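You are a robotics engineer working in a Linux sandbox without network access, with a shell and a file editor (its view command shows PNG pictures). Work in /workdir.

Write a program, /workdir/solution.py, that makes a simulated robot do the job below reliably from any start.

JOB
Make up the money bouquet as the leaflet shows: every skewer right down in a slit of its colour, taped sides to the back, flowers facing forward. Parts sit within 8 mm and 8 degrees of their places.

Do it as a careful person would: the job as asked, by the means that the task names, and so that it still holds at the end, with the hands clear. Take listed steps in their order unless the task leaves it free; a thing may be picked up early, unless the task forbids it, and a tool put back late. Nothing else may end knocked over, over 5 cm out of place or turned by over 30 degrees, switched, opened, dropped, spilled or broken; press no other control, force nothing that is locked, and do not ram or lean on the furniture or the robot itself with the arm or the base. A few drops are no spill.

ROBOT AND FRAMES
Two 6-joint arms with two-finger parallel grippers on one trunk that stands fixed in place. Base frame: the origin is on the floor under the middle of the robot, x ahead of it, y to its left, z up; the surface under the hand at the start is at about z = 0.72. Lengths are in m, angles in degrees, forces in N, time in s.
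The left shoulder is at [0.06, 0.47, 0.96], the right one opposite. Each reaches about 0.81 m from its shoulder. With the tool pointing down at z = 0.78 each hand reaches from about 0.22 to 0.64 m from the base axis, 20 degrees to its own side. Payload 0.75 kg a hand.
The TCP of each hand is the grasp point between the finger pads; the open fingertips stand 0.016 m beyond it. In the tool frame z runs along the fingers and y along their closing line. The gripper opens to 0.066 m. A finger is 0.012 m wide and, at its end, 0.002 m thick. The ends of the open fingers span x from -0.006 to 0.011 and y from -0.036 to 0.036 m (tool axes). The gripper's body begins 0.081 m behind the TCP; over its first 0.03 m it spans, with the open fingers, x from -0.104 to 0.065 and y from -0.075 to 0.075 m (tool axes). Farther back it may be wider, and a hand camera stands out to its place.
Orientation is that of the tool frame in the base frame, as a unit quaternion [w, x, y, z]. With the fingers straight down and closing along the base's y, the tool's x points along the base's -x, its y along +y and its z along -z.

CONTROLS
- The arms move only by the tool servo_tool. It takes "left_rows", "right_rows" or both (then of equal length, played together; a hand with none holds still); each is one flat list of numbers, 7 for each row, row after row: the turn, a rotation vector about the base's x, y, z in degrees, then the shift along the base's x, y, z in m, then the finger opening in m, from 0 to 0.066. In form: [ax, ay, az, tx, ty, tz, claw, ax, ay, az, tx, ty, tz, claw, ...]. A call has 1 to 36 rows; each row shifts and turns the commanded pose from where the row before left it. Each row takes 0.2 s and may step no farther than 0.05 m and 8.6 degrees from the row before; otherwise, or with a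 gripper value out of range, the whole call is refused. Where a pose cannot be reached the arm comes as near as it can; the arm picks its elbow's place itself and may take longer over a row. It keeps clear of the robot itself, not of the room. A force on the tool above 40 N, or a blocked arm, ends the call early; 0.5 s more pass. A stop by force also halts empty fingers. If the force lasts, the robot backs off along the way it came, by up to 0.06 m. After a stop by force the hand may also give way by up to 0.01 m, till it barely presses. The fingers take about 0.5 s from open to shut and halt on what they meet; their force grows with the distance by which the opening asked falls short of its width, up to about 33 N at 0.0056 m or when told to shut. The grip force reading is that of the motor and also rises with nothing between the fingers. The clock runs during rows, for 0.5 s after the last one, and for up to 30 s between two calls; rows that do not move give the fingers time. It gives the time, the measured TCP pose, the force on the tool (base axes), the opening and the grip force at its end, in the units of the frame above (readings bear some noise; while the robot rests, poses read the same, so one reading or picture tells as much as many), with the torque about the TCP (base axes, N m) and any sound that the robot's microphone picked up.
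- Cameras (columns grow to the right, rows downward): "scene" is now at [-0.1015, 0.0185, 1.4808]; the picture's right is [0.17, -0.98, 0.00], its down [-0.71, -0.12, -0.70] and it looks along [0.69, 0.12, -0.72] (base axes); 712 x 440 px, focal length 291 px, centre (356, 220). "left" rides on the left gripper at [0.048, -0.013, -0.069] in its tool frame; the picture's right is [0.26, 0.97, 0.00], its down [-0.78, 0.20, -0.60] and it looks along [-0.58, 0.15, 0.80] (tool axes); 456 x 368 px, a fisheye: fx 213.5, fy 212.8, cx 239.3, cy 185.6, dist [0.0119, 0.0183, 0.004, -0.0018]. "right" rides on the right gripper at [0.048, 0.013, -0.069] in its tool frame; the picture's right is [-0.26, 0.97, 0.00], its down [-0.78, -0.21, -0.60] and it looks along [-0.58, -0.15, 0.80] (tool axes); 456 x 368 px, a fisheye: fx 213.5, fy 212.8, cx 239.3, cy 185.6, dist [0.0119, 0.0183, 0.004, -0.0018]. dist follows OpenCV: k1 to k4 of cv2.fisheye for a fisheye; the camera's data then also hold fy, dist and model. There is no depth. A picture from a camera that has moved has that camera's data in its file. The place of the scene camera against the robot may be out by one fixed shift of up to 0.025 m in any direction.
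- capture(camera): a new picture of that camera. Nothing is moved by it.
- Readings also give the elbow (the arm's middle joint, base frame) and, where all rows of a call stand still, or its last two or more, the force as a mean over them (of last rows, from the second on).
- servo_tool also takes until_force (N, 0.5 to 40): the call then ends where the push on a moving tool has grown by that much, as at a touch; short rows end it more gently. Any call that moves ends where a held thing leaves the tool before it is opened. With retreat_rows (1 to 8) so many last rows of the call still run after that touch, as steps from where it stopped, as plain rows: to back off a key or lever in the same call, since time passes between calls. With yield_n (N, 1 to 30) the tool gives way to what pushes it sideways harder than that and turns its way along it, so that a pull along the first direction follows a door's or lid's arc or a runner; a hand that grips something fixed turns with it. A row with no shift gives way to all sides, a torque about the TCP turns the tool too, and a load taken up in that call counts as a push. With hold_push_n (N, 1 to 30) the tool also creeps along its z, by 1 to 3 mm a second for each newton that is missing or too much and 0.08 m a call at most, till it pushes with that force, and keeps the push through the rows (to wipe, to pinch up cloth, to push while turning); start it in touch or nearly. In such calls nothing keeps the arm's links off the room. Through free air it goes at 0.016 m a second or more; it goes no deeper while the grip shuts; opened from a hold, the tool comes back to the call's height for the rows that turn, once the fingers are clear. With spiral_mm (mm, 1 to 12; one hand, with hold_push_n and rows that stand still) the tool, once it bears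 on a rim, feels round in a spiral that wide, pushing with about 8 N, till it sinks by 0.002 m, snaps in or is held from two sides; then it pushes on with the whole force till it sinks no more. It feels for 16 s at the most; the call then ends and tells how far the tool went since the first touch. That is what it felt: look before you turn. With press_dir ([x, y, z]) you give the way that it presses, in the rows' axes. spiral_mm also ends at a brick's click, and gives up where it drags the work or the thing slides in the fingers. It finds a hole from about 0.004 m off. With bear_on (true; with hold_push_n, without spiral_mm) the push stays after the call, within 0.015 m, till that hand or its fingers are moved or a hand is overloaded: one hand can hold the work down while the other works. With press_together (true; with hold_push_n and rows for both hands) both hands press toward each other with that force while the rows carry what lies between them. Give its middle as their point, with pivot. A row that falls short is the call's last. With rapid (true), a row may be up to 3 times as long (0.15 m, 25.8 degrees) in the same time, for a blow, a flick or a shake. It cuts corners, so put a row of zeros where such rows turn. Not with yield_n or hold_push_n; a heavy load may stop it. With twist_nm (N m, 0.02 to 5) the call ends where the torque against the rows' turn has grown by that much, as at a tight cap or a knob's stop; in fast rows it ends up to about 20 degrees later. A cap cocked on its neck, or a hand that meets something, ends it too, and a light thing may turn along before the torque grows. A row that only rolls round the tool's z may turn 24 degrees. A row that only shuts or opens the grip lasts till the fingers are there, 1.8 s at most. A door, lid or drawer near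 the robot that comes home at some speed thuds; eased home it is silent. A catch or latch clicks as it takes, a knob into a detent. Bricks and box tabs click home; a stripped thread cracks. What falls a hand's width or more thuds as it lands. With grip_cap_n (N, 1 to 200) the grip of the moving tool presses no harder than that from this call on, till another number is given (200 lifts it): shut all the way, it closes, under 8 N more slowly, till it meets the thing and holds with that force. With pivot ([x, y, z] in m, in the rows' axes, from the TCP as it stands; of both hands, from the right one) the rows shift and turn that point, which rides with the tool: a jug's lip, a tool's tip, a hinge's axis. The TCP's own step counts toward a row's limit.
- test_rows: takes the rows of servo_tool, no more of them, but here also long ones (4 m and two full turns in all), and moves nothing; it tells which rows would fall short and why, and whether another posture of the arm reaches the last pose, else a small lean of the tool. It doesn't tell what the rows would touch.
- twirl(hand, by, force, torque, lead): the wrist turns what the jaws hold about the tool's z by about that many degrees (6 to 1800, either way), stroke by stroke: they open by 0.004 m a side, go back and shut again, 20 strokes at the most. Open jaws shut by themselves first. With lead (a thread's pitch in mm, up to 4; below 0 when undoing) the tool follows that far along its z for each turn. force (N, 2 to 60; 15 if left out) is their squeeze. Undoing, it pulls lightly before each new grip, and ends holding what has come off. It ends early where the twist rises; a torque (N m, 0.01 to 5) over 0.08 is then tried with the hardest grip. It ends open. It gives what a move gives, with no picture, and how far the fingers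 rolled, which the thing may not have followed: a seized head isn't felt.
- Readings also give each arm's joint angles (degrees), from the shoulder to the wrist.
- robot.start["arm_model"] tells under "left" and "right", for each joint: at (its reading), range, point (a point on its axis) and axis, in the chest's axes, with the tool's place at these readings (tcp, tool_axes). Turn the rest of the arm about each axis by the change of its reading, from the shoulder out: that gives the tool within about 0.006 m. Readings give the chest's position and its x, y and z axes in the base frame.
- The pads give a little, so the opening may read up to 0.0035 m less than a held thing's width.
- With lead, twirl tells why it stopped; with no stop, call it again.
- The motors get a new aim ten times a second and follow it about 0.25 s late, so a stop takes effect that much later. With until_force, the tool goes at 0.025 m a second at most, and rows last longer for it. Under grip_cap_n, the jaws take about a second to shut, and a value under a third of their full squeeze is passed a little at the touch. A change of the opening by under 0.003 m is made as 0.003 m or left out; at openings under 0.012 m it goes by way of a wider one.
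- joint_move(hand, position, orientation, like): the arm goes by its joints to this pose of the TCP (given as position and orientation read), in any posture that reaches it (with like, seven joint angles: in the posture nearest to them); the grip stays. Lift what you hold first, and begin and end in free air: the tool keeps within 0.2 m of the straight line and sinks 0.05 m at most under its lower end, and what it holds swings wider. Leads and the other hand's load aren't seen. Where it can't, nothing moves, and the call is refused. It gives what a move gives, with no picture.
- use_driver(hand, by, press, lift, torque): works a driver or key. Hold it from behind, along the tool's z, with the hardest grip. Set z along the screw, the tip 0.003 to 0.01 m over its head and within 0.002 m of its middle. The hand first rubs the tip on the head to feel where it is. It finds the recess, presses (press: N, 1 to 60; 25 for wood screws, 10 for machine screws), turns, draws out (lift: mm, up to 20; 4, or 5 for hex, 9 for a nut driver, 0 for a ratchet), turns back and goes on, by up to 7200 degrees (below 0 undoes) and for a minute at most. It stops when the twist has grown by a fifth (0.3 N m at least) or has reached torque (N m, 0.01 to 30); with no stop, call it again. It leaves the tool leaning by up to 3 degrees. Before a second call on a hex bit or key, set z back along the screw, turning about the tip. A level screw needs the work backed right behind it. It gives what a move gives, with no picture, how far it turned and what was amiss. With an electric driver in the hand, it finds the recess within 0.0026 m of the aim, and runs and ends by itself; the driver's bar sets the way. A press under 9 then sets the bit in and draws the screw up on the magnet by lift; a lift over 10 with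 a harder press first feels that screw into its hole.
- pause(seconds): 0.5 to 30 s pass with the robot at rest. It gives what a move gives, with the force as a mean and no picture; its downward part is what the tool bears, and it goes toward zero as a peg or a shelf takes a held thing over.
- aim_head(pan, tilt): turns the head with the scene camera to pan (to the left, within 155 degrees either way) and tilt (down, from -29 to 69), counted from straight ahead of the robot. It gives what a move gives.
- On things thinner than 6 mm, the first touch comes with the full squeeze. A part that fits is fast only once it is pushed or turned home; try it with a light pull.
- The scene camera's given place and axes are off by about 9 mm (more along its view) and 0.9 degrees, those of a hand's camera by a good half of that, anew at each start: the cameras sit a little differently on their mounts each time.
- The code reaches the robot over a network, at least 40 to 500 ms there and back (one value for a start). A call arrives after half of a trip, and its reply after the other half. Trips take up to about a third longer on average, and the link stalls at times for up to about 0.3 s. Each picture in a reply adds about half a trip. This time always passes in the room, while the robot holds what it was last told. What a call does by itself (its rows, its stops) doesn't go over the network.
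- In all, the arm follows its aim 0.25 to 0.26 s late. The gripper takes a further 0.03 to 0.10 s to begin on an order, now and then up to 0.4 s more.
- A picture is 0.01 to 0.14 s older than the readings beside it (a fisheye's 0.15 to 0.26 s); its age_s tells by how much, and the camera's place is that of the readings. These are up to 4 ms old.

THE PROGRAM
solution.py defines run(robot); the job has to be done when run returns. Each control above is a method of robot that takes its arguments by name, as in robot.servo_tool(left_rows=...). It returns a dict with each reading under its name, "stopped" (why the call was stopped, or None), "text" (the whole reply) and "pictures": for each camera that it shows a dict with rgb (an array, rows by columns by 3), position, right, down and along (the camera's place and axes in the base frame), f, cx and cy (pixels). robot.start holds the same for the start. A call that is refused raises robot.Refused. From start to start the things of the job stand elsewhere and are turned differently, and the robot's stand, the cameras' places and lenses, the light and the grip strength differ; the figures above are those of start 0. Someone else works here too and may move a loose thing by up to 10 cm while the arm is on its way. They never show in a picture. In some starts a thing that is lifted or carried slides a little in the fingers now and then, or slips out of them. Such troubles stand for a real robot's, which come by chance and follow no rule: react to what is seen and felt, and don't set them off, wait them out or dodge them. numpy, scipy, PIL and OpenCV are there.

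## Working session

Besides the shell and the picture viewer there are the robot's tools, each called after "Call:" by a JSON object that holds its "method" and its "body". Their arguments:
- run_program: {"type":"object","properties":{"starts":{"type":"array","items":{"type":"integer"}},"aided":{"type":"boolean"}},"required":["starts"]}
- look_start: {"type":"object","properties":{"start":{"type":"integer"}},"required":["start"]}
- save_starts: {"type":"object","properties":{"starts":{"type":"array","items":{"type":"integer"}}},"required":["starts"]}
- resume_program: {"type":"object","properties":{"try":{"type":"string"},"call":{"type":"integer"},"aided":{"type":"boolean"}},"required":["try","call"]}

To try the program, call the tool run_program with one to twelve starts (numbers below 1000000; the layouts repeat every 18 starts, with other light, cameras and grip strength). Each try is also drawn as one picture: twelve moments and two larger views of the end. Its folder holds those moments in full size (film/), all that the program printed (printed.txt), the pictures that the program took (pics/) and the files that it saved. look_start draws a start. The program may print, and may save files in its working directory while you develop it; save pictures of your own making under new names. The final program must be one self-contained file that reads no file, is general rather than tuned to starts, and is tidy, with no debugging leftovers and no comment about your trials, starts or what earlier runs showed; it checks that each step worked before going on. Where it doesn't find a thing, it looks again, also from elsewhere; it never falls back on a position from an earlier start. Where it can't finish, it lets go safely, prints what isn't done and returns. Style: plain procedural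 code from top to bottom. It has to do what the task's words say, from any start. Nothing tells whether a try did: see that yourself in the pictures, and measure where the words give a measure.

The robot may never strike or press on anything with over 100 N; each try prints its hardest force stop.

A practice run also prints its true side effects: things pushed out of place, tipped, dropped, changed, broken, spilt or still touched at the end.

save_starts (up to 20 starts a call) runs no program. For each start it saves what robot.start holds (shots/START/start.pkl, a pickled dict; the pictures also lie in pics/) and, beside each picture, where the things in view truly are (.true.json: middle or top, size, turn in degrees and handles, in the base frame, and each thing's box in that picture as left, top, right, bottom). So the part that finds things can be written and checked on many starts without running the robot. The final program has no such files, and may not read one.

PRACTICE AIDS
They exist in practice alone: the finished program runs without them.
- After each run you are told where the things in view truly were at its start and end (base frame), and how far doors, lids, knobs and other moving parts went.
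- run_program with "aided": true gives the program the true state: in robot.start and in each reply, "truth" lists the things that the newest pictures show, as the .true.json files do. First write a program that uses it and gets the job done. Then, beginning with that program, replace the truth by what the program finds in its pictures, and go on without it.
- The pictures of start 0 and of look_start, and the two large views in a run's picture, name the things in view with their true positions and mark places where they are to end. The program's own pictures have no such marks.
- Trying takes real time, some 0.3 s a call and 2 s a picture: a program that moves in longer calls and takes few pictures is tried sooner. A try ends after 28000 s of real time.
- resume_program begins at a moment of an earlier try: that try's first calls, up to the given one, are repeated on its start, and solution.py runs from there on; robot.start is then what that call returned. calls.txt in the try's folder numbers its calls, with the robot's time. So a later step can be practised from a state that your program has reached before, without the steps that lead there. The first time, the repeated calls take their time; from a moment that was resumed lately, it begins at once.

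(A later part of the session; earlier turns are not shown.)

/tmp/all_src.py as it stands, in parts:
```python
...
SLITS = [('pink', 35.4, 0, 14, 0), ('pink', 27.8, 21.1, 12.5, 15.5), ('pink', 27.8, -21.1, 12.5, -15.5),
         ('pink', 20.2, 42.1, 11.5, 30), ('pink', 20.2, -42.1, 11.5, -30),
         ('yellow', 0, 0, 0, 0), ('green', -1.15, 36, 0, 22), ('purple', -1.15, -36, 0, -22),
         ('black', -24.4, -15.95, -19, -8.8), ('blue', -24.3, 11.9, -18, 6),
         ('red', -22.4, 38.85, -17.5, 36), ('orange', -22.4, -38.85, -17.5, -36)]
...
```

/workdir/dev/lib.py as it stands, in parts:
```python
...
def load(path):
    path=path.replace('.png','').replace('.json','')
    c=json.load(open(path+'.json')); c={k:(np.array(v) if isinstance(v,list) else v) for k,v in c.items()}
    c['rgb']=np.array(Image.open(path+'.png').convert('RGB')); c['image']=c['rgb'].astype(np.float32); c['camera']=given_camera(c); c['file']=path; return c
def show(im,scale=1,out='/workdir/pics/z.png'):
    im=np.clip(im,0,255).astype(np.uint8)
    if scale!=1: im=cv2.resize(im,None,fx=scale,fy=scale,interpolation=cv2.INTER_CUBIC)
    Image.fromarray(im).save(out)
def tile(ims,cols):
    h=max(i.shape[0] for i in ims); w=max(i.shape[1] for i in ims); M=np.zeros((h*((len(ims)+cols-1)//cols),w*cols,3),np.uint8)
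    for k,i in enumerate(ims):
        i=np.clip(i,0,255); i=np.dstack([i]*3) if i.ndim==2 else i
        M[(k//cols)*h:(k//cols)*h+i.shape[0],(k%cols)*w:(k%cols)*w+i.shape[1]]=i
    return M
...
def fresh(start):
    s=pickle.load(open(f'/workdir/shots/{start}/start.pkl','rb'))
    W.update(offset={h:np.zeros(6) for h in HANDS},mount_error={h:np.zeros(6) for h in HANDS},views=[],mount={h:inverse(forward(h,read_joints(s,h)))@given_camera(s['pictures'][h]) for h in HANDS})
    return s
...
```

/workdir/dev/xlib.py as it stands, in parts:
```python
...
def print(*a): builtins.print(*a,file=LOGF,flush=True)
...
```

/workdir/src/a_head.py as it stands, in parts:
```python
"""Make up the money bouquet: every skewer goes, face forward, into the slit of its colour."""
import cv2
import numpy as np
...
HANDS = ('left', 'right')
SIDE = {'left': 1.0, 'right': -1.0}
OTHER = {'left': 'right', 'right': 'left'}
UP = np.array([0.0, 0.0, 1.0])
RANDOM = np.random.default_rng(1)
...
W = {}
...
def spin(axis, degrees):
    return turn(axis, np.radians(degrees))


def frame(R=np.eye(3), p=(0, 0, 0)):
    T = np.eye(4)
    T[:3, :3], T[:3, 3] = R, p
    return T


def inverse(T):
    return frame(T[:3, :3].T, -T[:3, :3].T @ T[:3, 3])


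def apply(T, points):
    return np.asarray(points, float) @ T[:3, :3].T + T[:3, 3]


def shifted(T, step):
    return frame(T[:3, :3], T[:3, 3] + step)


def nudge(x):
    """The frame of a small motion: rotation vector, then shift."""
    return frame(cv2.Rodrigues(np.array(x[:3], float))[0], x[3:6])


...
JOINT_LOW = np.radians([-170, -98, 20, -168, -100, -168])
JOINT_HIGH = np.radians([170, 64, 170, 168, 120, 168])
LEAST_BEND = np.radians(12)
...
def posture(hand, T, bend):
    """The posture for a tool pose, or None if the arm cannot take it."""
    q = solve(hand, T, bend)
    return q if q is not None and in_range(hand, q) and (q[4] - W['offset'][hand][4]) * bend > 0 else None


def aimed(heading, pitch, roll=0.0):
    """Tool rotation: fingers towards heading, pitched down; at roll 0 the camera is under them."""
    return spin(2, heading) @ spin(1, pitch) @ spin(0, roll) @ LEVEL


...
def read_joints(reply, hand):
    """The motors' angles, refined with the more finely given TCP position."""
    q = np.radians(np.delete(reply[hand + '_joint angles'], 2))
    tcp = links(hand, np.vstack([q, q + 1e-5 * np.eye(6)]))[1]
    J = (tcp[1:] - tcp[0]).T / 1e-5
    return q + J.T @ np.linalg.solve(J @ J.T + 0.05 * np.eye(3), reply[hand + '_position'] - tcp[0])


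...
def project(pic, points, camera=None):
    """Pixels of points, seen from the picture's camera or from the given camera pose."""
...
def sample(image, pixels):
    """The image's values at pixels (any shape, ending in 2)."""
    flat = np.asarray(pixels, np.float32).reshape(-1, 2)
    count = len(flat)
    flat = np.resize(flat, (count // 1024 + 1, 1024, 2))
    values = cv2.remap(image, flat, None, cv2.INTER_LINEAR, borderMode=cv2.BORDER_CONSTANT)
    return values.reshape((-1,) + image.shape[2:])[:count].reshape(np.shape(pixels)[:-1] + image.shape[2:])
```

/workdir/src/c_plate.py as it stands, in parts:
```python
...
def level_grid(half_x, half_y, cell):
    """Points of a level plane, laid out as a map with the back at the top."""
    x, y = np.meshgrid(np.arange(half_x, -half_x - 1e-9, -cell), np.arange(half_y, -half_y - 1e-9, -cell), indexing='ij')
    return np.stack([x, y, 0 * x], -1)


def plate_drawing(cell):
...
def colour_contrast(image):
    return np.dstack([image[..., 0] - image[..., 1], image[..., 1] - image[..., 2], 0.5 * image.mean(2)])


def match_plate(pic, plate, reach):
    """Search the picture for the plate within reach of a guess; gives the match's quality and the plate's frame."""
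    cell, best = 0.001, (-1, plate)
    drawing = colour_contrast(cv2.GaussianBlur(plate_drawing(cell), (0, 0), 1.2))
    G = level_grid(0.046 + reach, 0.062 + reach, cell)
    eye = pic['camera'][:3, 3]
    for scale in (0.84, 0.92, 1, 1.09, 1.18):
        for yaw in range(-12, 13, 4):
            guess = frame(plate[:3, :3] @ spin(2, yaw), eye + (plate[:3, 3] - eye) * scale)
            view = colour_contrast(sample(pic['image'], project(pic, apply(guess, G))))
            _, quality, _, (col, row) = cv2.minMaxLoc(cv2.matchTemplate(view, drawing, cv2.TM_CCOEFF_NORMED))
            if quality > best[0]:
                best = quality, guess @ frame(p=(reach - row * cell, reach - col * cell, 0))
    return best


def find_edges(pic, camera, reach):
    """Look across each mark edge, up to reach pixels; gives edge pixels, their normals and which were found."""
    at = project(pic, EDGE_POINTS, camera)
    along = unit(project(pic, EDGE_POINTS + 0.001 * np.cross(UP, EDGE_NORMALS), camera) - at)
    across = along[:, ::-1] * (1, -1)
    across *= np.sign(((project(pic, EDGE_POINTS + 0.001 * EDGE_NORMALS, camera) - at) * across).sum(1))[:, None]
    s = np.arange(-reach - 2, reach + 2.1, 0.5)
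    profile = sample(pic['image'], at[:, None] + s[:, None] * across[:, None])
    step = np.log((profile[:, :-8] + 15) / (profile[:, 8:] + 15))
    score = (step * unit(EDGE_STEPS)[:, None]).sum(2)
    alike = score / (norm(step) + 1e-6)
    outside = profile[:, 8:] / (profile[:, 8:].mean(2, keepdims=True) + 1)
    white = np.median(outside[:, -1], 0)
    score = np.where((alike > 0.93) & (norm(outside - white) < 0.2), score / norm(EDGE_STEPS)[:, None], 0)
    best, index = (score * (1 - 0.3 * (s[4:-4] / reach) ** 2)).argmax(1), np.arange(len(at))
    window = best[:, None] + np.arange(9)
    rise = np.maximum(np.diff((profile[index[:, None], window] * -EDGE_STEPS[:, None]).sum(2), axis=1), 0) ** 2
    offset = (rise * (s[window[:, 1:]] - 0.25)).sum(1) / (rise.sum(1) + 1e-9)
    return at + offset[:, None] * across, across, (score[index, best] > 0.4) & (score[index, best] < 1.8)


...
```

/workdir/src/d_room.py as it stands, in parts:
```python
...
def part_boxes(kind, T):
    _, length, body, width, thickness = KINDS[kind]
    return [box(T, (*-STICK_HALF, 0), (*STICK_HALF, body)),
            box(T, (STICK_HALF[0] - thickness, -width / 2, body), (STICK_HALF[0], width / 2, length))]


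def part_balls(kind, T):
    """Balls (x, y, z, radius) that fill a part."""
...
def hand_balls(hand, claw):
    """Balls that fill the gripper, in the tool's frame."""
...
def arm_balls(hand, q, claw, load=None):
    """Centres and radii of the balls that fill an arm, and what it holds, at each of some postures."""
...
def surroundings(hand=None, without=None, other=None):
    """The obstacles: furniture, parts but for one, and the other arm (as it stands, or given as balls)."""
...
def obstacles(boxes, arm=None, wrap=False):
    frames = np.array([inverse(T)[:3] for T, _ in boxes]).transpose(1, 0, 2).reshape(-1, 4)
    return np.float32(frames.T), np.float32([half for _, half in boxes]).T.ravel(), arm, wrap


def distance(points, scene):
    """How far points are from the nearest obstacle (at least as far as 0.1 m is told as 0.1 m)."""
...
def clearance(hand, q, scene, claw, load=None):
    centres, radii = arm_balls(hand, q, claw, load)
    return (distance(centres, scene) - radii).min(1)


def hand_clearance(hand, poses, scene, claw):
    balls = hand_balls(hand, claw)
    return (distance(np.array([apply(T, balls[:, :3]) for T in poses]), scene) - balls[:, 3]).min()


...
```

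View /workdir/pics/z.png

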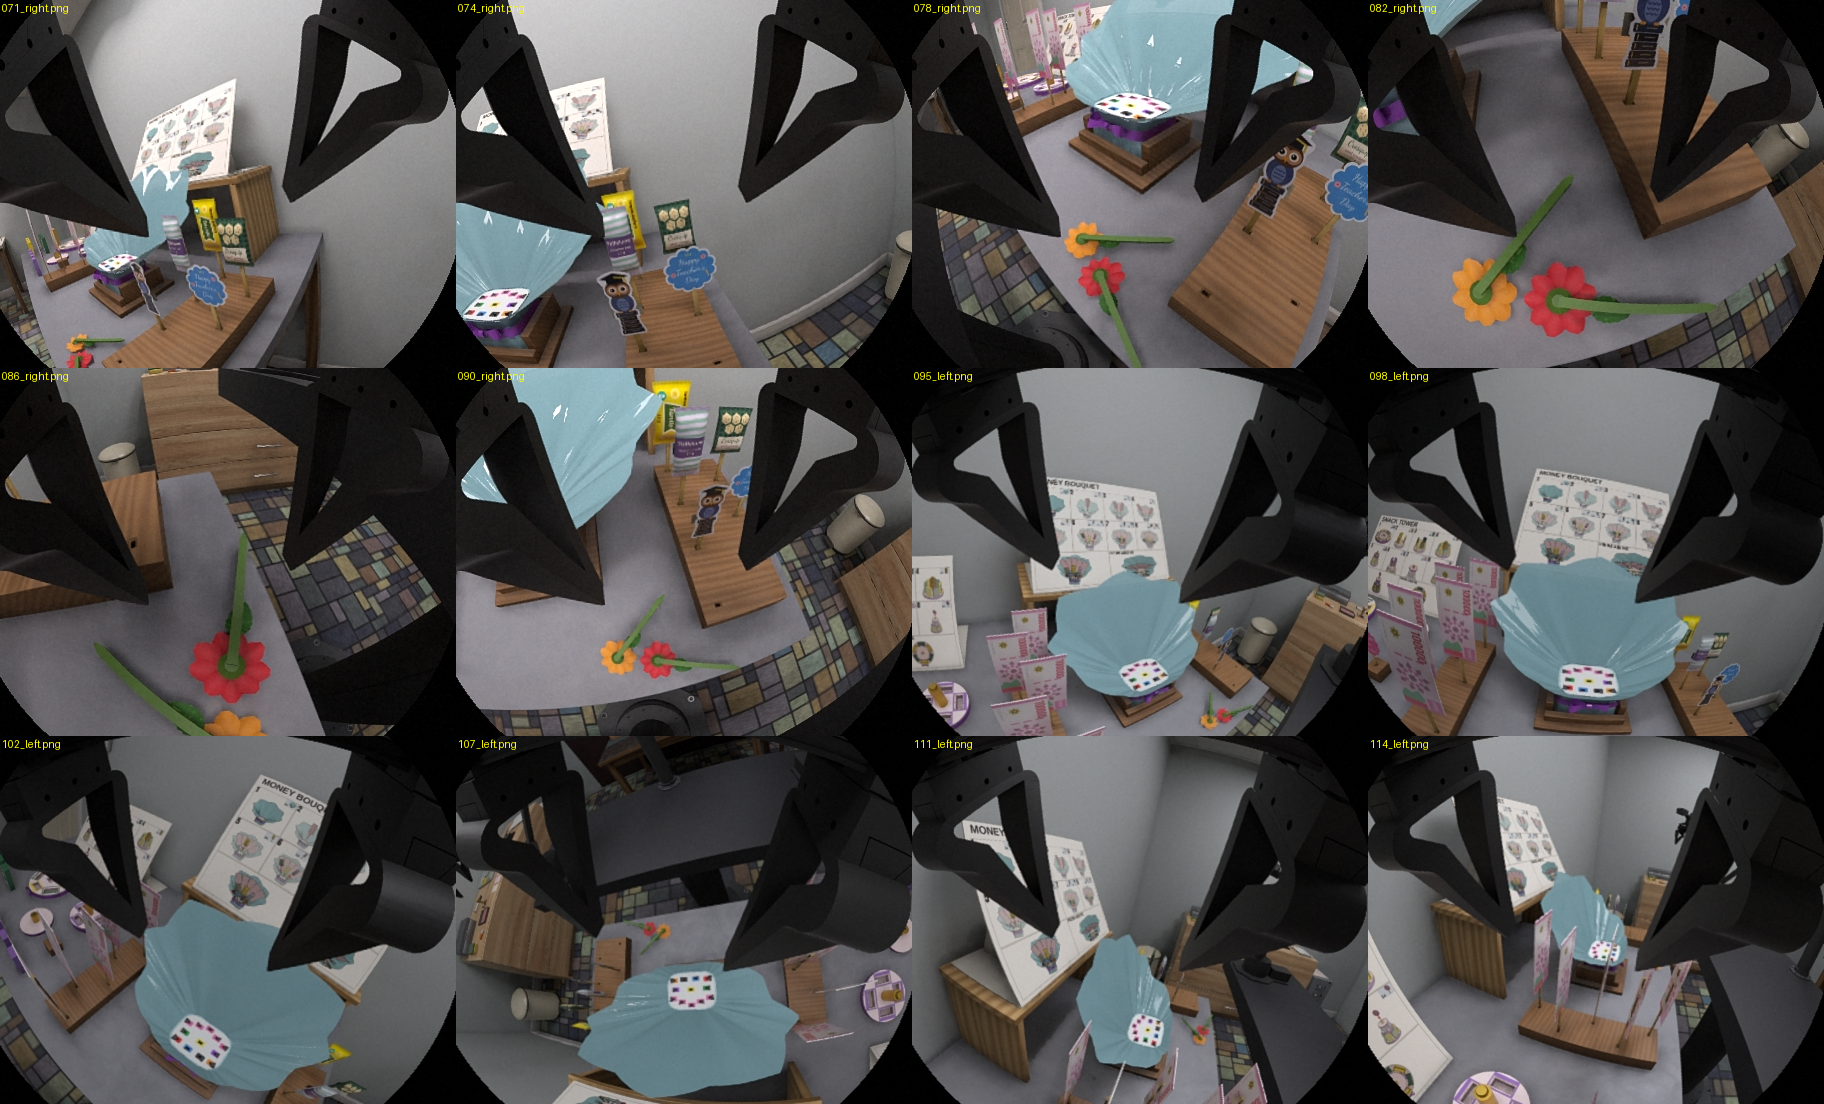

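```bash
cd /workdir; cat > src/e_route.py <<'EOF'


# ---------------------------------------------------------------- choosing grasps

def grasps(kind):
    """Ways to take a part: the tool's pose in the part's frame, the opening to come with, and a style.

    'front' and 'edge' pinch the skewer's edges, 'face' pinches the body's faces. Only 'front' serves
    for putting in: it leaves the bouquet free and shows the skewer's point to the camera.
    """
    _, length, body, width, thickness = KINDS[kind]
    found, own_body = [], obstacles(part_boxes(kind, np.eye(4))[1:])
    for height in np.arange(body - 0.012, 0.015, -0.005):
        for heading, pitch, roll in product((0, 180), range(-60, 61, 10), (0, 180)):
            style = 'front' if heading == roll == 0 and pitch >= 10 and height > 0.04 else 'edge'
            if style == 'edge' and (pitch % 20 or round((body - 0.012 - height) / 0.005) % 2):
                continue
            G = frame(aimed(heading, pitch, roll), (0, 0, height)) @ frame(p=(0, 0, -0.005))
            if hand_clearance('left', [G], own_body, 0.006) > 0.003:
                found.append({'G': G, 'claw': 0.022, 'style': style, 'height': height})
    for height in np.linspace(length - 0.02, body + 0.02, int((length - body) / 0.045) + 1):
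        for angle, roll in product(range(-30, 211, 15), (0, 180)):
            R = aimed(90, angle, roll)
            if abs(R[2, 2]) < 0.75 or height > length - 0.04:
                spot = STICK_HALF[0] - thickness / 2, -R[1, 2] * max(width / 2 - 0.02, 0), height
                found.append({'G': frame(R, spot) @ frame(p=(0, 0, -0.005)), 'claw': thickness + 0.022, 'style': 'face',
                              'height': height})
    return found


def backed(T, by):
    return T @ frame(p=(0, 0, -by))


def raised(T, by):
    return T @ frame(p=(0, 0, by))


def strain(hand, q):
    """How awkward a posture is: near the end of a joint's range, stretched, or with a nearly straight wrist."""
    motor = q - W['offset'][hand]
    slack = np.r_[motor - JOINT_LOW, JOINT_HIGH - motor, abs(motor[4]) - LEAST_BEND]
    return np.maximum(0.2 - slack, 0).sum() * 3 + max(0.8 - q[2], 0)


def manage(hand, poses, scene, claw, least):
    """The arm's best way through some tool poses: a cost and the first posture, or None."""
    ways = []
    for bend in (1, -1):
        path = []
        for T in poses:
            path.append(posture(hand, T, bend))
            if path[-1] is None:
                break
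        if path[-1] is not None and abs(np.diff(path, axis=0)).max(initial=0) < 1:
            room = clearance(hand, path, scene, claw).min()
            if room > least:
                ways.append((max(strain(hand, q) for q in path) + 0.002 / (room - least + 0.002), path[0]))
    return min(ways, key=first, default=None)


def first(entry):
    return entry[0]


def slit_frame(slit):
    _, x, y, back, left = SLITS[slit]
    return W['plate'] @ frame(spin(1, back) @ spin(0, -left), (x / 1000, y / 1000, 0))


def before_slit(slit):
    """Where a part waits before it goes to its slit."""
    return shifted(raised(slit_frame(slit), 0.03), W['plate'][:3, 0] * -0.02)


def way_in(part, slit, hand, G, scene):
    """Cost, waiting posture and the depth to which this grasp can put the part into the slit; or None."""
    S = slit_frame(slit)
    for depth in (0.038, 0.034, 0.03, 0.026, 0.022, 0.018):
        low = raised(S, -depth) @ G
        if hand_clearance(hand, [low, backed(low, 0.02)], scene, 0.014) > 0.002:
            way = manage(hand, [before_slit(slit) @ G, S @ G, low, backed(low, 0.05)], scene, 0.014, 0.0015)
            return way and (way[0] + 50 * (0.038 - depth), way[1], depth)
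    return None


def ways_in(part, slit):
    scene, ways = surroundings(without=part), []
    for hand, grasp in product(HANDS, W['grasps'][part['kind']]):
        way = grasp['style'] == 'front' and way_in(part, slit, hand, grasp['G'], scene)
        if way:
            ways.append((way[0], hand, grasp))
    return sorted(ways, key=first)


def lift_of(part):
    """The move that frees a part: out of its slit along the skewer, else straight up."""
    return part['pose'][:3, 2] * (RACK_DEPTH + 0.018) if part['stuck'] else UP * 0.04


def way_out(part, hand, grasp, scene):
    T = part['pose'] @ grasp['G']
    if hand_clearance(hand, [T, backed(T, 0.025)], scene, grasp['claw']) < 0.001:
        return None
    return manage(hand, [backed(T, 0.055), backed(T, 0.025), T, shifted(T, lift_of(part))], scene, grasp['claw'], 0.001)


def ways_out(part):
    scene, ways = surroundings(without=part), []
    for hand, grasp in product(HANDS, W['grasps'][part['kind']]):
        way = way_out(part, hand, grasp, scene)
        if way:
            ways.append((way[0], hand, grasp))
    return sorted(ways, key=first)


def hands_apart(giver, gives, takes):
    """The least gap between the hands while one grasp gives way to another."""
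    gaps = []
    for out, come in ((0, 0), (0, 0.03), (0, 0.06), (0.03, 0), (0.06, 0)):
        a, b = hand_balls(giver, gives['claw']), hand_balls(OTHER[giver], takes['claw'])
        d = cdist(apply(backed(gives['G'], out), a[:, :3]), apply(backed(takes['G'], come), b[:, :3]))
        gaps.append((d - a[:, 3:] - b[:, 3]).min())
    return min(gaps)


def meeting(part, giver, gives, takes, tries=250):
    """A place over the table to pass a part on: a cost, the part's pose, the giver's and the taker's posture."""
    taker, scene, best = OTHER[giver], surroundings(without=part), None
    balls, middle = part_balls(part['kind'], np.eye(4)), frame(p=(0, 0, -KINDS[part['kind']][1] / 2))
    for attempt in range(tries):
        if best and attempt % 2:
            H = best[1] @ nudge(RANDOM.normal(size=6) * np.repeat([0.15, 0.015], 3))
        else:
            hand, G = (giver, gives['G']) if attempt % 4 else (taker, takes['G'])
            R = aimed(-SIDE[hand] * RANDOM.uniform(0, 90), RANDOM.uniform(-10, 80), RANDOM.uniform(-180, 180)) @ G[:3, :3].T
            H = frame(R, RANDOM.uniform((0.27, -0.15, 0.87), (0.5, 0.15, 1.08))) @ middle
        give, take = H @ gives['G'], H @ takes['G']
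        a = manage(giver, [give, backed(give, 0.06)], scene, gives['claw'], 0.02)
        b = a and manage(taker, [backed(take, 0.06), take], scene, takes['claw'], 0.02)
        if not b or (distance(apply(H, balls[:, :3]), scene) - balls[:, 3]).min() < 0.025:
            continue
        centre = apply(inverse(W['plate']) @ H, -middle[:3, 3])
        cost = a[0] + b[0] + 3 * max(centre[2] - 0.1, 0) + 5 * max(-0.13 - centre[0], 0) + 0.2 * (1 - H[2, 2])
        if best is None or cost < best[0]:
            arms = [arm_balls(hand, q, 0.04) for hand, q in ((giver, a[1]), (taker, posture(taker, take, np.sign(b[1][4]))))]
            gaps = cdist(arms[0][0][0], arms[1][0][0]) - arms[0][1][:, None] - arms[1][1]
            if min(gaps[:10].min(), gaps[:, :10].min()) > 0.03:
                best = cost, H, a[1], b[1]
    return best
EOF
sed -i 's/^import cv2$/from itertools import product\n\nimport cv2/' src/a_head.py
cat >> dev/lib.py <<'EOF'
NAMES={'banknote':'note','yellow w':'wafers','green cr':'crackers','purple sweet on':'sweet','black ow':'owl','blue gre':'greeting','red silk':'red daisy','orange s':'orange daisy'}
def truths(start):
    seen={}
    for f in glob.glob(f'/workdir/shots/{start}/pics/*.true.json'):
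        t=json.load(open(f))
        for x in (t if isinstance(t,list) else t['things']): seen[x['name'],tuple(x['centre'])]=x
    return list(seen.values())
def true_part(t):
    kind=next((v for k,v in NAMES.items() if t['name'].startswith(k)),None)
    if not kind: return None
    _,L,b,w,th=KINDS[kind]
    R=spin(2,t['yaw']+90)@spin(1,-t['tilt'] if t['tilt']>30 else 0)
    return dict(kind=kind,hand=None,stuck=t['tilt']<30,pose=frame(R,t['centre'])@frame(p=(th/2-0.0015,0,-L/2)))
def true_world(start):
    s=fresh(start); T=truths(start); f=next(t for t in T if t['name'].startswith('wrapped'))['centre']
    W['plate']=frame(p=(f[0]-0.049,f[1],0.8)); W['parts']=sorted([p for p in map(true_part,T) if p],key=lambda p:p['pose'][0,3]); P=W['plate']
    W['racks']=[box(P,(-0.162,-0.32,-0.1),(0.12,-0.205,-0.045)),box(P,(-0.162,0.215,-0.1),(0.12,0.3,-0.045)),box(P,(-0.25,0.37,-0.1),(0.3,1,0.06))]
    W['motors']={h:read_joints(s,h) for h in HANDS}; W['reply']=s; return s
def gname(g):
    G=g['G']; z=G[:3,2]
    return '%s(s%.0f,%s%.0f,%s)'%(g['style'],g['height']*1000,'p' if g['style']!='face' else 'a',np.degrees(np.arctan2(-z[2],z[0] if g['style']!='face' else z[1])),'u' if G[2,0]<0 else 'f')
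EOF
cat > dev/v1.py <<'EOF'
exec(open('/workdir/dev/lib.py').read())
fresh(0); t0=time.time(); W['grasps']={k:grasps(k) for k in KINDS}; print({k:(len(v),sum(g['style']=='front' for g in v)) for k,v in W['grasps'].items()},time.time()-t0)
done=set()
for st in map(int,sys.argv[1:]):
    true_world(st); print('=== start',st,W['plate'][:3,3]); t0=time.time()
    for slit in range(12):
        cands=[p for p in W['parts'] if KINDS[p['kind']][0]==SLITS[slit][0] and not p.get('placed')]
        if not cands: continue
        p=cands[0]; I=ways_in(p,slit); O=ways_out(p); s=''
        for h in HANDS:
            i=[w for w in I if w[1]==h]; o=[w for w in O if w[1]==h]
            d=sorted([(a[0]+b[0],a[2]) for a in i for b in o if a[2] is b[2]],key=first)
            s+=' | %s in %s out %s%s'%(h[0].upper(),'%.1f %s d%.0f'%(i[0][0],gname(i[0][2])[5:],1000*way_in(p,slit,h,i[0][2]['G'],surroundings(without=p))[2]) if i else '-','%d'%len(o) if o else '-',' DIR %.1f'%d[0][0] if d else '')
        print(slit,p['kind'][:6],s)
        p['pose']=raised(slit_frame(slit),-SLIT_DEPTH); p['placed']=True
    print('%.1fs'%(time.time()-t0))
EOF
python3 dev/v1.py 0 1 14 8
```

```text
{'note': (276, 30), 'wafers': (227, 14), 'crackers': (208, 19), 'sweet': (230, 18), 'owl': (138, 6), 'greeting': (178, 14), 'red daisy': (154, 8), 'orange daisy': (154, 8)} 0.21372318267822266
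=== start 0 [0.49 0.02 0.8 ]
0 note  | L in 0.3 (s77,p20,u) d38 out 40 DIR 0.6 | R in 0.7 (s77,p20,u) d38 out 6
1 note  | L in 0.9 (s52,p30,u) d30 out 43 DIR 1.1 | R in - out -
2 note  | L in - out 37 | R in 0.9 (s52,p30,u) d30 out -
3 note  | L in 1.9 (s47,p40,u) d22 out 38 DIR 2.3 | R in - out -
4 note  | L in - out 20 | R in 1.6 (s47,p40,u) d22 out -
5 wafers  | L in 0.6 (s55,p30,u) d34 out - | R in 0.9 (s55,p30,u) d34 out 7
6 cracke  | L in 1.4 (s67,p20,u) d22 out - | R in - out 23
7 sweet  | L in - out - | R in 1.4 (s67,p20,u) d22 out 18
8 owl  | L in - out - | R in - out 14
9 greeti  | L in 1.5 (s52,p30,u) d18 out - | R in 2.1 (s47,p40,u) d18 out 38 DIR 2.5
10 red da  | L in - out - | R in - out 23
11 orange  | L in - out 6 | R in - out 26
3.1s
=== start 1 [ 0.54 -0.08  0.8 ]
0 note  | L in - out 29 | R in 0.3 (s77,p20,u) d38 out 32
1 note  | L in - out 44 | R in 1.3 (s52,p30,u) d30 out -
2 note  | L in - out 27 | R in 0.9 (s52,p30,u) d30 out -
3 note  | L in 1.7 (s47,p40,u) d22 out 32 DIR 2.1 | R in - out -
4 note  | L in - out 9 | R in - out -
5 wafers  | L in - out - | R in 0.6 (s65,p20,u) d34 out 5
6 cracke  | L in 1.6 (s47,p40,u) d18 out - | R in 1.7 (s67,p20,u) d22 out 19
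7 sweet  | L in - out - | R in 1.4 (s67,p20,u) d22 out 18
8 owl  | L in - out - | R in - out 14
9 greeti  | L in - out - | R in 1.5 (s52,p30,u) d18 out 37 DIR 2.0
10 red da  | L in - out - | R in - out 1
11 orange  | L in - out 4 | R in - out 15
2.8s
=== start 14 [ 0.44 -0.13  0.8 ]
0 note  | L in - out 16 | R in 0.3 (s77,p20,u) d38 out 41
1 note  | L in - out 32 | R in 0.9 (s52,p30,u) d30 out 18
2 note  | L in - out 29 | R in 0.9 (s52,p30,u) d30 out 20
3 note  | L in 1.5 (s47,p40,u) d22 out 34 DIR 1.9 | R in 1.4 (s47,p40,u) d22 out -
4 note  | L in - out 18 | R in - out -
5 wafers  | L in - out - | R in 0.6 (s65,p20,u) d34 out 9
6 cracke  | L in 1.6 (s47,p40,u) d18 out - | R in 1.4 (s67,p20,u) d22 out 23
7 sweet  | L in - out - | R in 1.4 (s67,p20,u) d22 out 18
8 owl  | L in - out - | R in - out 14
9 greeti  | L in - out - | R in 1.5 (s52,p30,u) d18 out 38 DIR 2.1
10 red da  | L in - out - | R in - out 13
11 orange  | L in - out - | R in - out 16
3.0s
=== start 8 [0.44 0.07 0.8 ]
0 note  | L in 0.3 (s77,p20,u) d38 out 36 | R in - out -
1 note  | L in 0.9 (s52,p30,u) d30 out 43 DIR 1.3 | R in - out -
2 note  | L in 0.9 (s52,p30,u) d30 out 45 DIR 1.1 | R in 1.0 (s52,p40,u) d30 out -
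3 note  | L in 2.0 (s47,p40,u) d22 out 41 DIR 2.4 | R in - out -
4 note  | L in - out 25 | R in 1.4 (s47,p40,u) d22 out -
5 wafers  | L in 0.6 (s65,p20,u) d34 out - | R in - out 9
6 cracke  | L in 1.4 (s67,p20,u) d22 out - | R in - out 24
7 sweet  | L in 1.4 (s67,p20,u) d22 out - | R in 1.4 (s67,p20,u) d22 out 18
8 owl  | L in - out 2 | R in - out 12
9 greeti  | L in 1.5 (s52,p30,u) d18 out - | R in - out 38
10 red da  | L in - out - | R in - out -
11 orange  | L in - out 9 | R in - out 9
2.9s
```

```bash
cd /workdir; cat > dev/v2.py <<'EOF'
exec(open('/workdir/dev/lib.py').read())
fresh(0); W['grasps']={k:grasps(k) for k in KINDS}
for st in map(int,sys.argv[1:]):
    true_world(st); print('=== start',st,W['plate'][:3,3]); t0=time.time()
    for slit in range(12):
        cands=[p for p in W['parts'] if KINDS[p['kind']][0]==SLITS[slit][0] and not p.get('placed')]
        if not cands: continue
        p=cands[0]; O=ways_out(p); s=''; scene=surroundings(without=p); S=slit_frame(slit)
        for h in HANDS:
            i=[]
            for g in W['grasps'][p['kind']]:
                if g['style']!='face': continue
                low=raised(S,-0.038)@g['G']; c=KINDS[p['kind']][4]+0.008
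                if hand_clearance(h,[low,backed(low,0.02)],scene,c)<0.002: continue
                w=manage(h,[before_slit(slit)@g['G'],S@g['G'],low,backed(low,0.05)],scene,c,0.0015)
                if w: i.append((w[0]+g['height']*5,h,g))
            i.sort(key=first)
            o=[w for w in O if w[1]==h]
            d=sorted([(a[0]+b[0],a[2]) for a in i for b in o if a[2] is b[2]],key=first)
            s+=' | %s %s%s'%(h[0].upper(),'%d %.1f %s'%(len(i),i[0][0],gname(i[0][2])[4:]) if i else '-',' DIR %.1f %s'%(d[0][0],gname(d[0][1])[4:]) if d else '')
        print(slit,p['kind'][:6],s)
        p['pose']=raised(slit_frame(slit),-SLIT_DEPTH); p['placed']=True
EOF
python3 dev/v2.py 0 1 14 8 7
```

```text
=== start 0 [0.49 0.02 0.8 ]
0 note  | L - | R -
1 note  | L 1 1.3 (s226,a135,u) DIR 1.3 (s226,a135,u) | R -
2 note  | L - | R 2 1.4 (s226,a45,u)
3 note  | L 4 1.4 (s226,a105,f) DIR 1.4 (s226,a105,f) | R -
4 note  | L - | R 5 1.2 (s226,a75,u)
5 wafers  | L - | R -
6 cracke  | L - | R -
7 sweet  | L - | R 2 1.8 (s165,a105,f) DIR 2.6 (s165,a105,f)
8 owl  | L 4 0.7 (s125,a105,f) | R 8 0.7 (s125,a90,f) DIR 0.8 (s125,a90,f)
9 greeti  | L 12 0.7 (s112,a90,u) | R 4 0.9 (s112,a75,u) DIR 0.9 (s112,a75,u)
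10 red da  | L 4 0.8 (s100,a120,f) | R -
11 orange  | L - | R 5 0.8 (s100,a60,f)
=== start 1 [ 0.54 -0.08  0.8 ]
0 note  | L - | R -
1 note  | L - | R -
2 note  | L - | R 2 2.5 (s226,a45,u)
3 note  | L - | R -
4 note  | L - | R 5 1.2 (s226,a60,u)
5 wafers  | L - | R -
6 cracke  | L - | R 1 2.4 (s147,a30,f) DIR 2.5 (s147,a30,f)
7 sweet  | L - | R 2 1.3 (s165,a105,f) DIR 2.0 (s165,a105,f)
8 owl  | L - | R 10 0.7 (s125,a90,f) DIR 0.8 (s125,a90,f)
9 greeti  | L 8 0.8 (s112,a120,f) | R 6 0.8 (s112,a90,u) DIR 0.8 (s112,a90,u)
10 red da  | L 4 0.8 (s100,a120,f) | R -
11 orange  | L - | R 5 0.8 (s100,a60,f)
=== start 14 [ 0.44 -0.13  0.8 ]
0 note  | L - | R 4 1.2 (s226,a45,f) DIR 1.3 (s226,a45,u)
1 note  | L 1 1.6 (s226,a135,u) DIR 1.6 (s226,a135,u) | R -
2 note  | L - | R 8 1.2 (s226,a75,u) DIR 1.3 (s226,a45,u)
3 note  | L 2 1.4 (s226,a105,f) DIR 1.4 (s226,a105,f) | R -
4 note  | L - | R 11 1.2 (s226,a75,u)
5 wafers  | L - | R 6 1.0 (s169,a90,u) DIR 1.1 (s169,a90,u)
6 cracke  | L - | R 1 1.4 (s147,a30,f) DIR 1.4 (s147,a30,f)
7 sweet  | L - | R 2 1.2 (s165,a105,f) DIR 2.0 (s165,a105,f)
8 owl  | L - | R 10 0.7 (s125,a90,f) DIR 0.8 (s125,a90,f)
9 greeti  | L 8 0.8 (s112,a105,f) | R 12 0.7 (s112,a90,u) DIR 0.8 (s112,a90,u)
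10 red da  | L 4 0.8 (s100,a120,f) | R 1 1.3 (s100,a60,u)
11 orange  | L - | R 5 0.8 (s100,a60,f)
=== start 8 [0.44 0.07 0.8 ]
0 note  | L 3 1.3 (s226,a150,u) DIR 1.4 (s226,a150,u) | R -
1 note  | L 5 1.2 (s226,a105,u) DIR 1.2 (s226,a120,u) | R -
2 note  | L - | R 4 1.3 (s226,a45,u)
3 note  | L 6 1.2 (s226,a90,u) DIR 1.3 (s226,a90,u) | R -
4 note  | L - | R 7 1.2 (s226,a75,u)
5 wafers  | L 4 1.1 (s169,a90,u) | R -
6 cracke  | L - | R -
7 sweet  | L - | R 2 1.8 (s165,a105,f) DIR 2.6 (s165,a105,f)
8 owl  | L 8 0.7 (s125,a90,f) | R 6 0.7 (s125,a90,u) DIR 0.8 (s125,a90,u)
9 greeti  | L 12 0.7 (s112,a90,u) | R 4 1.4 (s112,a45,u) DIR 1.4 (s112,a45,u)
10 red da  | L 4 0.8 (s100,a120,f) | R -
11 orange  | L - | R 5 0.8 (s100,a60,f)Traceback (most recent call last):
  File "/workdir/dev/v2.py", line 4, in <module>
    true_world(st); print('=== start',st,W['plate'][:3,3]); t0=time.time()
    ~~~~~~~~~~^^^^
  File "<string>", line 67, in true_world
StopIteration
```

```bash
cd /workdir; python3 - <<'EOF'
s=open('/workdir/src/c_plate.py').read()
a=s.index("def match_plate("); b=s.index("def find_edges(")
s=s[:a]+'''def match_plate(pic, plate, reach, cell=0.001, scales=(0.84, 0.92, 1, 1.09, 1.18), yaws=range(-12, 13, 4)):
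    """Search the picture for the plate within reach of a guess; gives the match's quality and the plate's frame."""
    drawing = colour_contrast(cv2.GaussianBlur(plate_drawing(cell), (0, 0), 1.2))
    G, eye, best = level_grid(0.046 + reach, 0.062 + reach, cell), pic['camera'][:3, 3], (-1, plate)
    for scale, yaw in product(scales, yaws):
        guess = frame(plate[:3, :3] @ spin(2, yaw), eye + (plate[:3, 3] - eye) * scale)
        view = colour_contrast(sample(pic['image'], project(pic, apply(guess, G))))
        _, quality, _, (col, row) = cv2.minMaxLoc(cv2.matchTemplate(view, drawing, cv2.TM_CCOEFF_NORMED))
        if quality > best[0]:
            best = quality, guess @ frame(p=(reach - row * cell, reach - col * cell, 0))
    return best


'''+s[b:]
open('/workdir/src/c_plate.py','w').write(s)
EOF
cat > dev/v3.py <<'EOF'
exec(open('/workdir/dev/lib.py').read())
foot={0:(.535,.02),1:(.585,-.08),2:(.485,.02),3:(.535,-.13),4:(.485,-.03),5:(.535,.02),6:(.535,-.08),7:(.585,-.03),8:(.485,.07),9:(.485,.07),10:(.535,-.08),11:(.585,-.08),12:(.485,.02),13:(.485,.02),14:(.485,-.13),15:(.485,-.08),16:(.535,.02),17:(.485,-.13)}
ims=[]
for st in range(18):
    p=load(f'/workdir/shots/{st}/pics/000_scene.png'); t0=time.time(); s=fresh(st)
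    q,P=match_plate(p,frame(p=(0.5,0,0.8)),0.35,0.002,(1,),range(-15,16,5))
    print(st,round(q,2),(P[:2,3]-foot[st]+[0.049,0])*1000,round(np.degrees(np.arctan2(P[1,0],P[0,0]))),'%.1f'%(time.time()-t0),s['left_position'],s['right_position'],s['head pan, tilt'])
    ims.append(p['rgb'][100:380,150:600])
show(tile(ims,4))
EOF
python3 dev/v3.py
```

```text
0 0.85 [ 42. -18.] 0 0.2 [0.3679, 0.1972, 1.0374] [0.3315, -0.1202, 1.0394] [10.0, 45.8]
1 0.81 [14.  4.] 0 0.2 [0.2737, 0.0928, 1.0758] [0.2835, -0.7567, 1.0521] [-9.8, 41.4]
2 0.86 [ 2. -6.] 0 0.2 [0.3196, 0.1494, 1.0151] [0.3346, -0.1099, 1.0483] [-10.5, 61.4]
3 0.86 [ 2. 12.] 0 0.2 [0.3512, 0.0237, 1.0132] [0.3352, -0.249, 1.0439] [-14.8, 51.8]
4 0.86 [  6. -18.] 0 0.2 [0.337, 0.1021, 1.0138] [0.3128, -0.1642, 1.0516] [-13.6, 48.5]
5 0.84 [ 24. -10.] 0 0.2 [0.2663, 0.1132, 1.0672] [0.337, -0.1037, 1.0378] [7.1, 58.3]
6 0.84 [ 2. 18.] 0 0.2 [0.3656, 0.6677, 1.0678] [0.2945, -0.1954, 1.1049] [6.8, 55.2]
7 0.82 [22.  8.] 0 0.2 [0.4184, 0.7646, 1.0071] [0.3132, -0.1629, 1.0828] [-1.5, 47.3]
8 0.86 [10. -8.] 0 0.2 [0.2895, 0.2033, 1.1039] [0.2853, -0.0427, 1.0755] [-2.5, 55.2]
9 0.86 [26.  2.] 0 0.2 [0.3123, 0.1655, 1.084] [0.2818, -0.0604, 1.072] [14.4, 44.2]
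10 0.85 [4. 8.] 0 0.2 [0.3475, 0.0555, 1.0132] [0.3406, -0.2417, 1.0909] [-10.6, 56.3]
11 0.83 [ 26. -14.] 0 0.2 [0.3613, 0.6722, 1.0284] [0.3653, -0.2001, 1.0142] [-6.2, 37.7]
12 0.84 [36. 28.] 0 0.2 [0.3621, 0.2075, 1.0142] [0.3741, -0.1838, 1.0145] [10.9, 59.2]
13 0.86 [20. 12.] 0 0.2 [0.3068, 0.1759, 1.1172] [0.2781, -0.0763, 1.0851] [9.4, 45.8]
14 0.85 [-4. 12.] 0 0.2 [0.3504, 0.03, 1.0123] [0.3337, -0.3413, 1.1368] [-10.4, 50.6]
15 0.86 [26. 14.] 0 0.2 [0.3464, 0.0609, 1.0372] [0.4064, -0.2333, 1.0147] [-5.7, 55.3]
16 0.85 [  8. -12.] 0 0.2 [0.2667, 0.1121, 1.081] [0.3351, -0.707, 1.0512] [2.3, 54.5]
17 0.8 [48. -8.] 0 0.2 [0.2828, 0.0551, 1.0471] [0.3254, -0.3128, 1.1257] [-22.8, 45.5]
```

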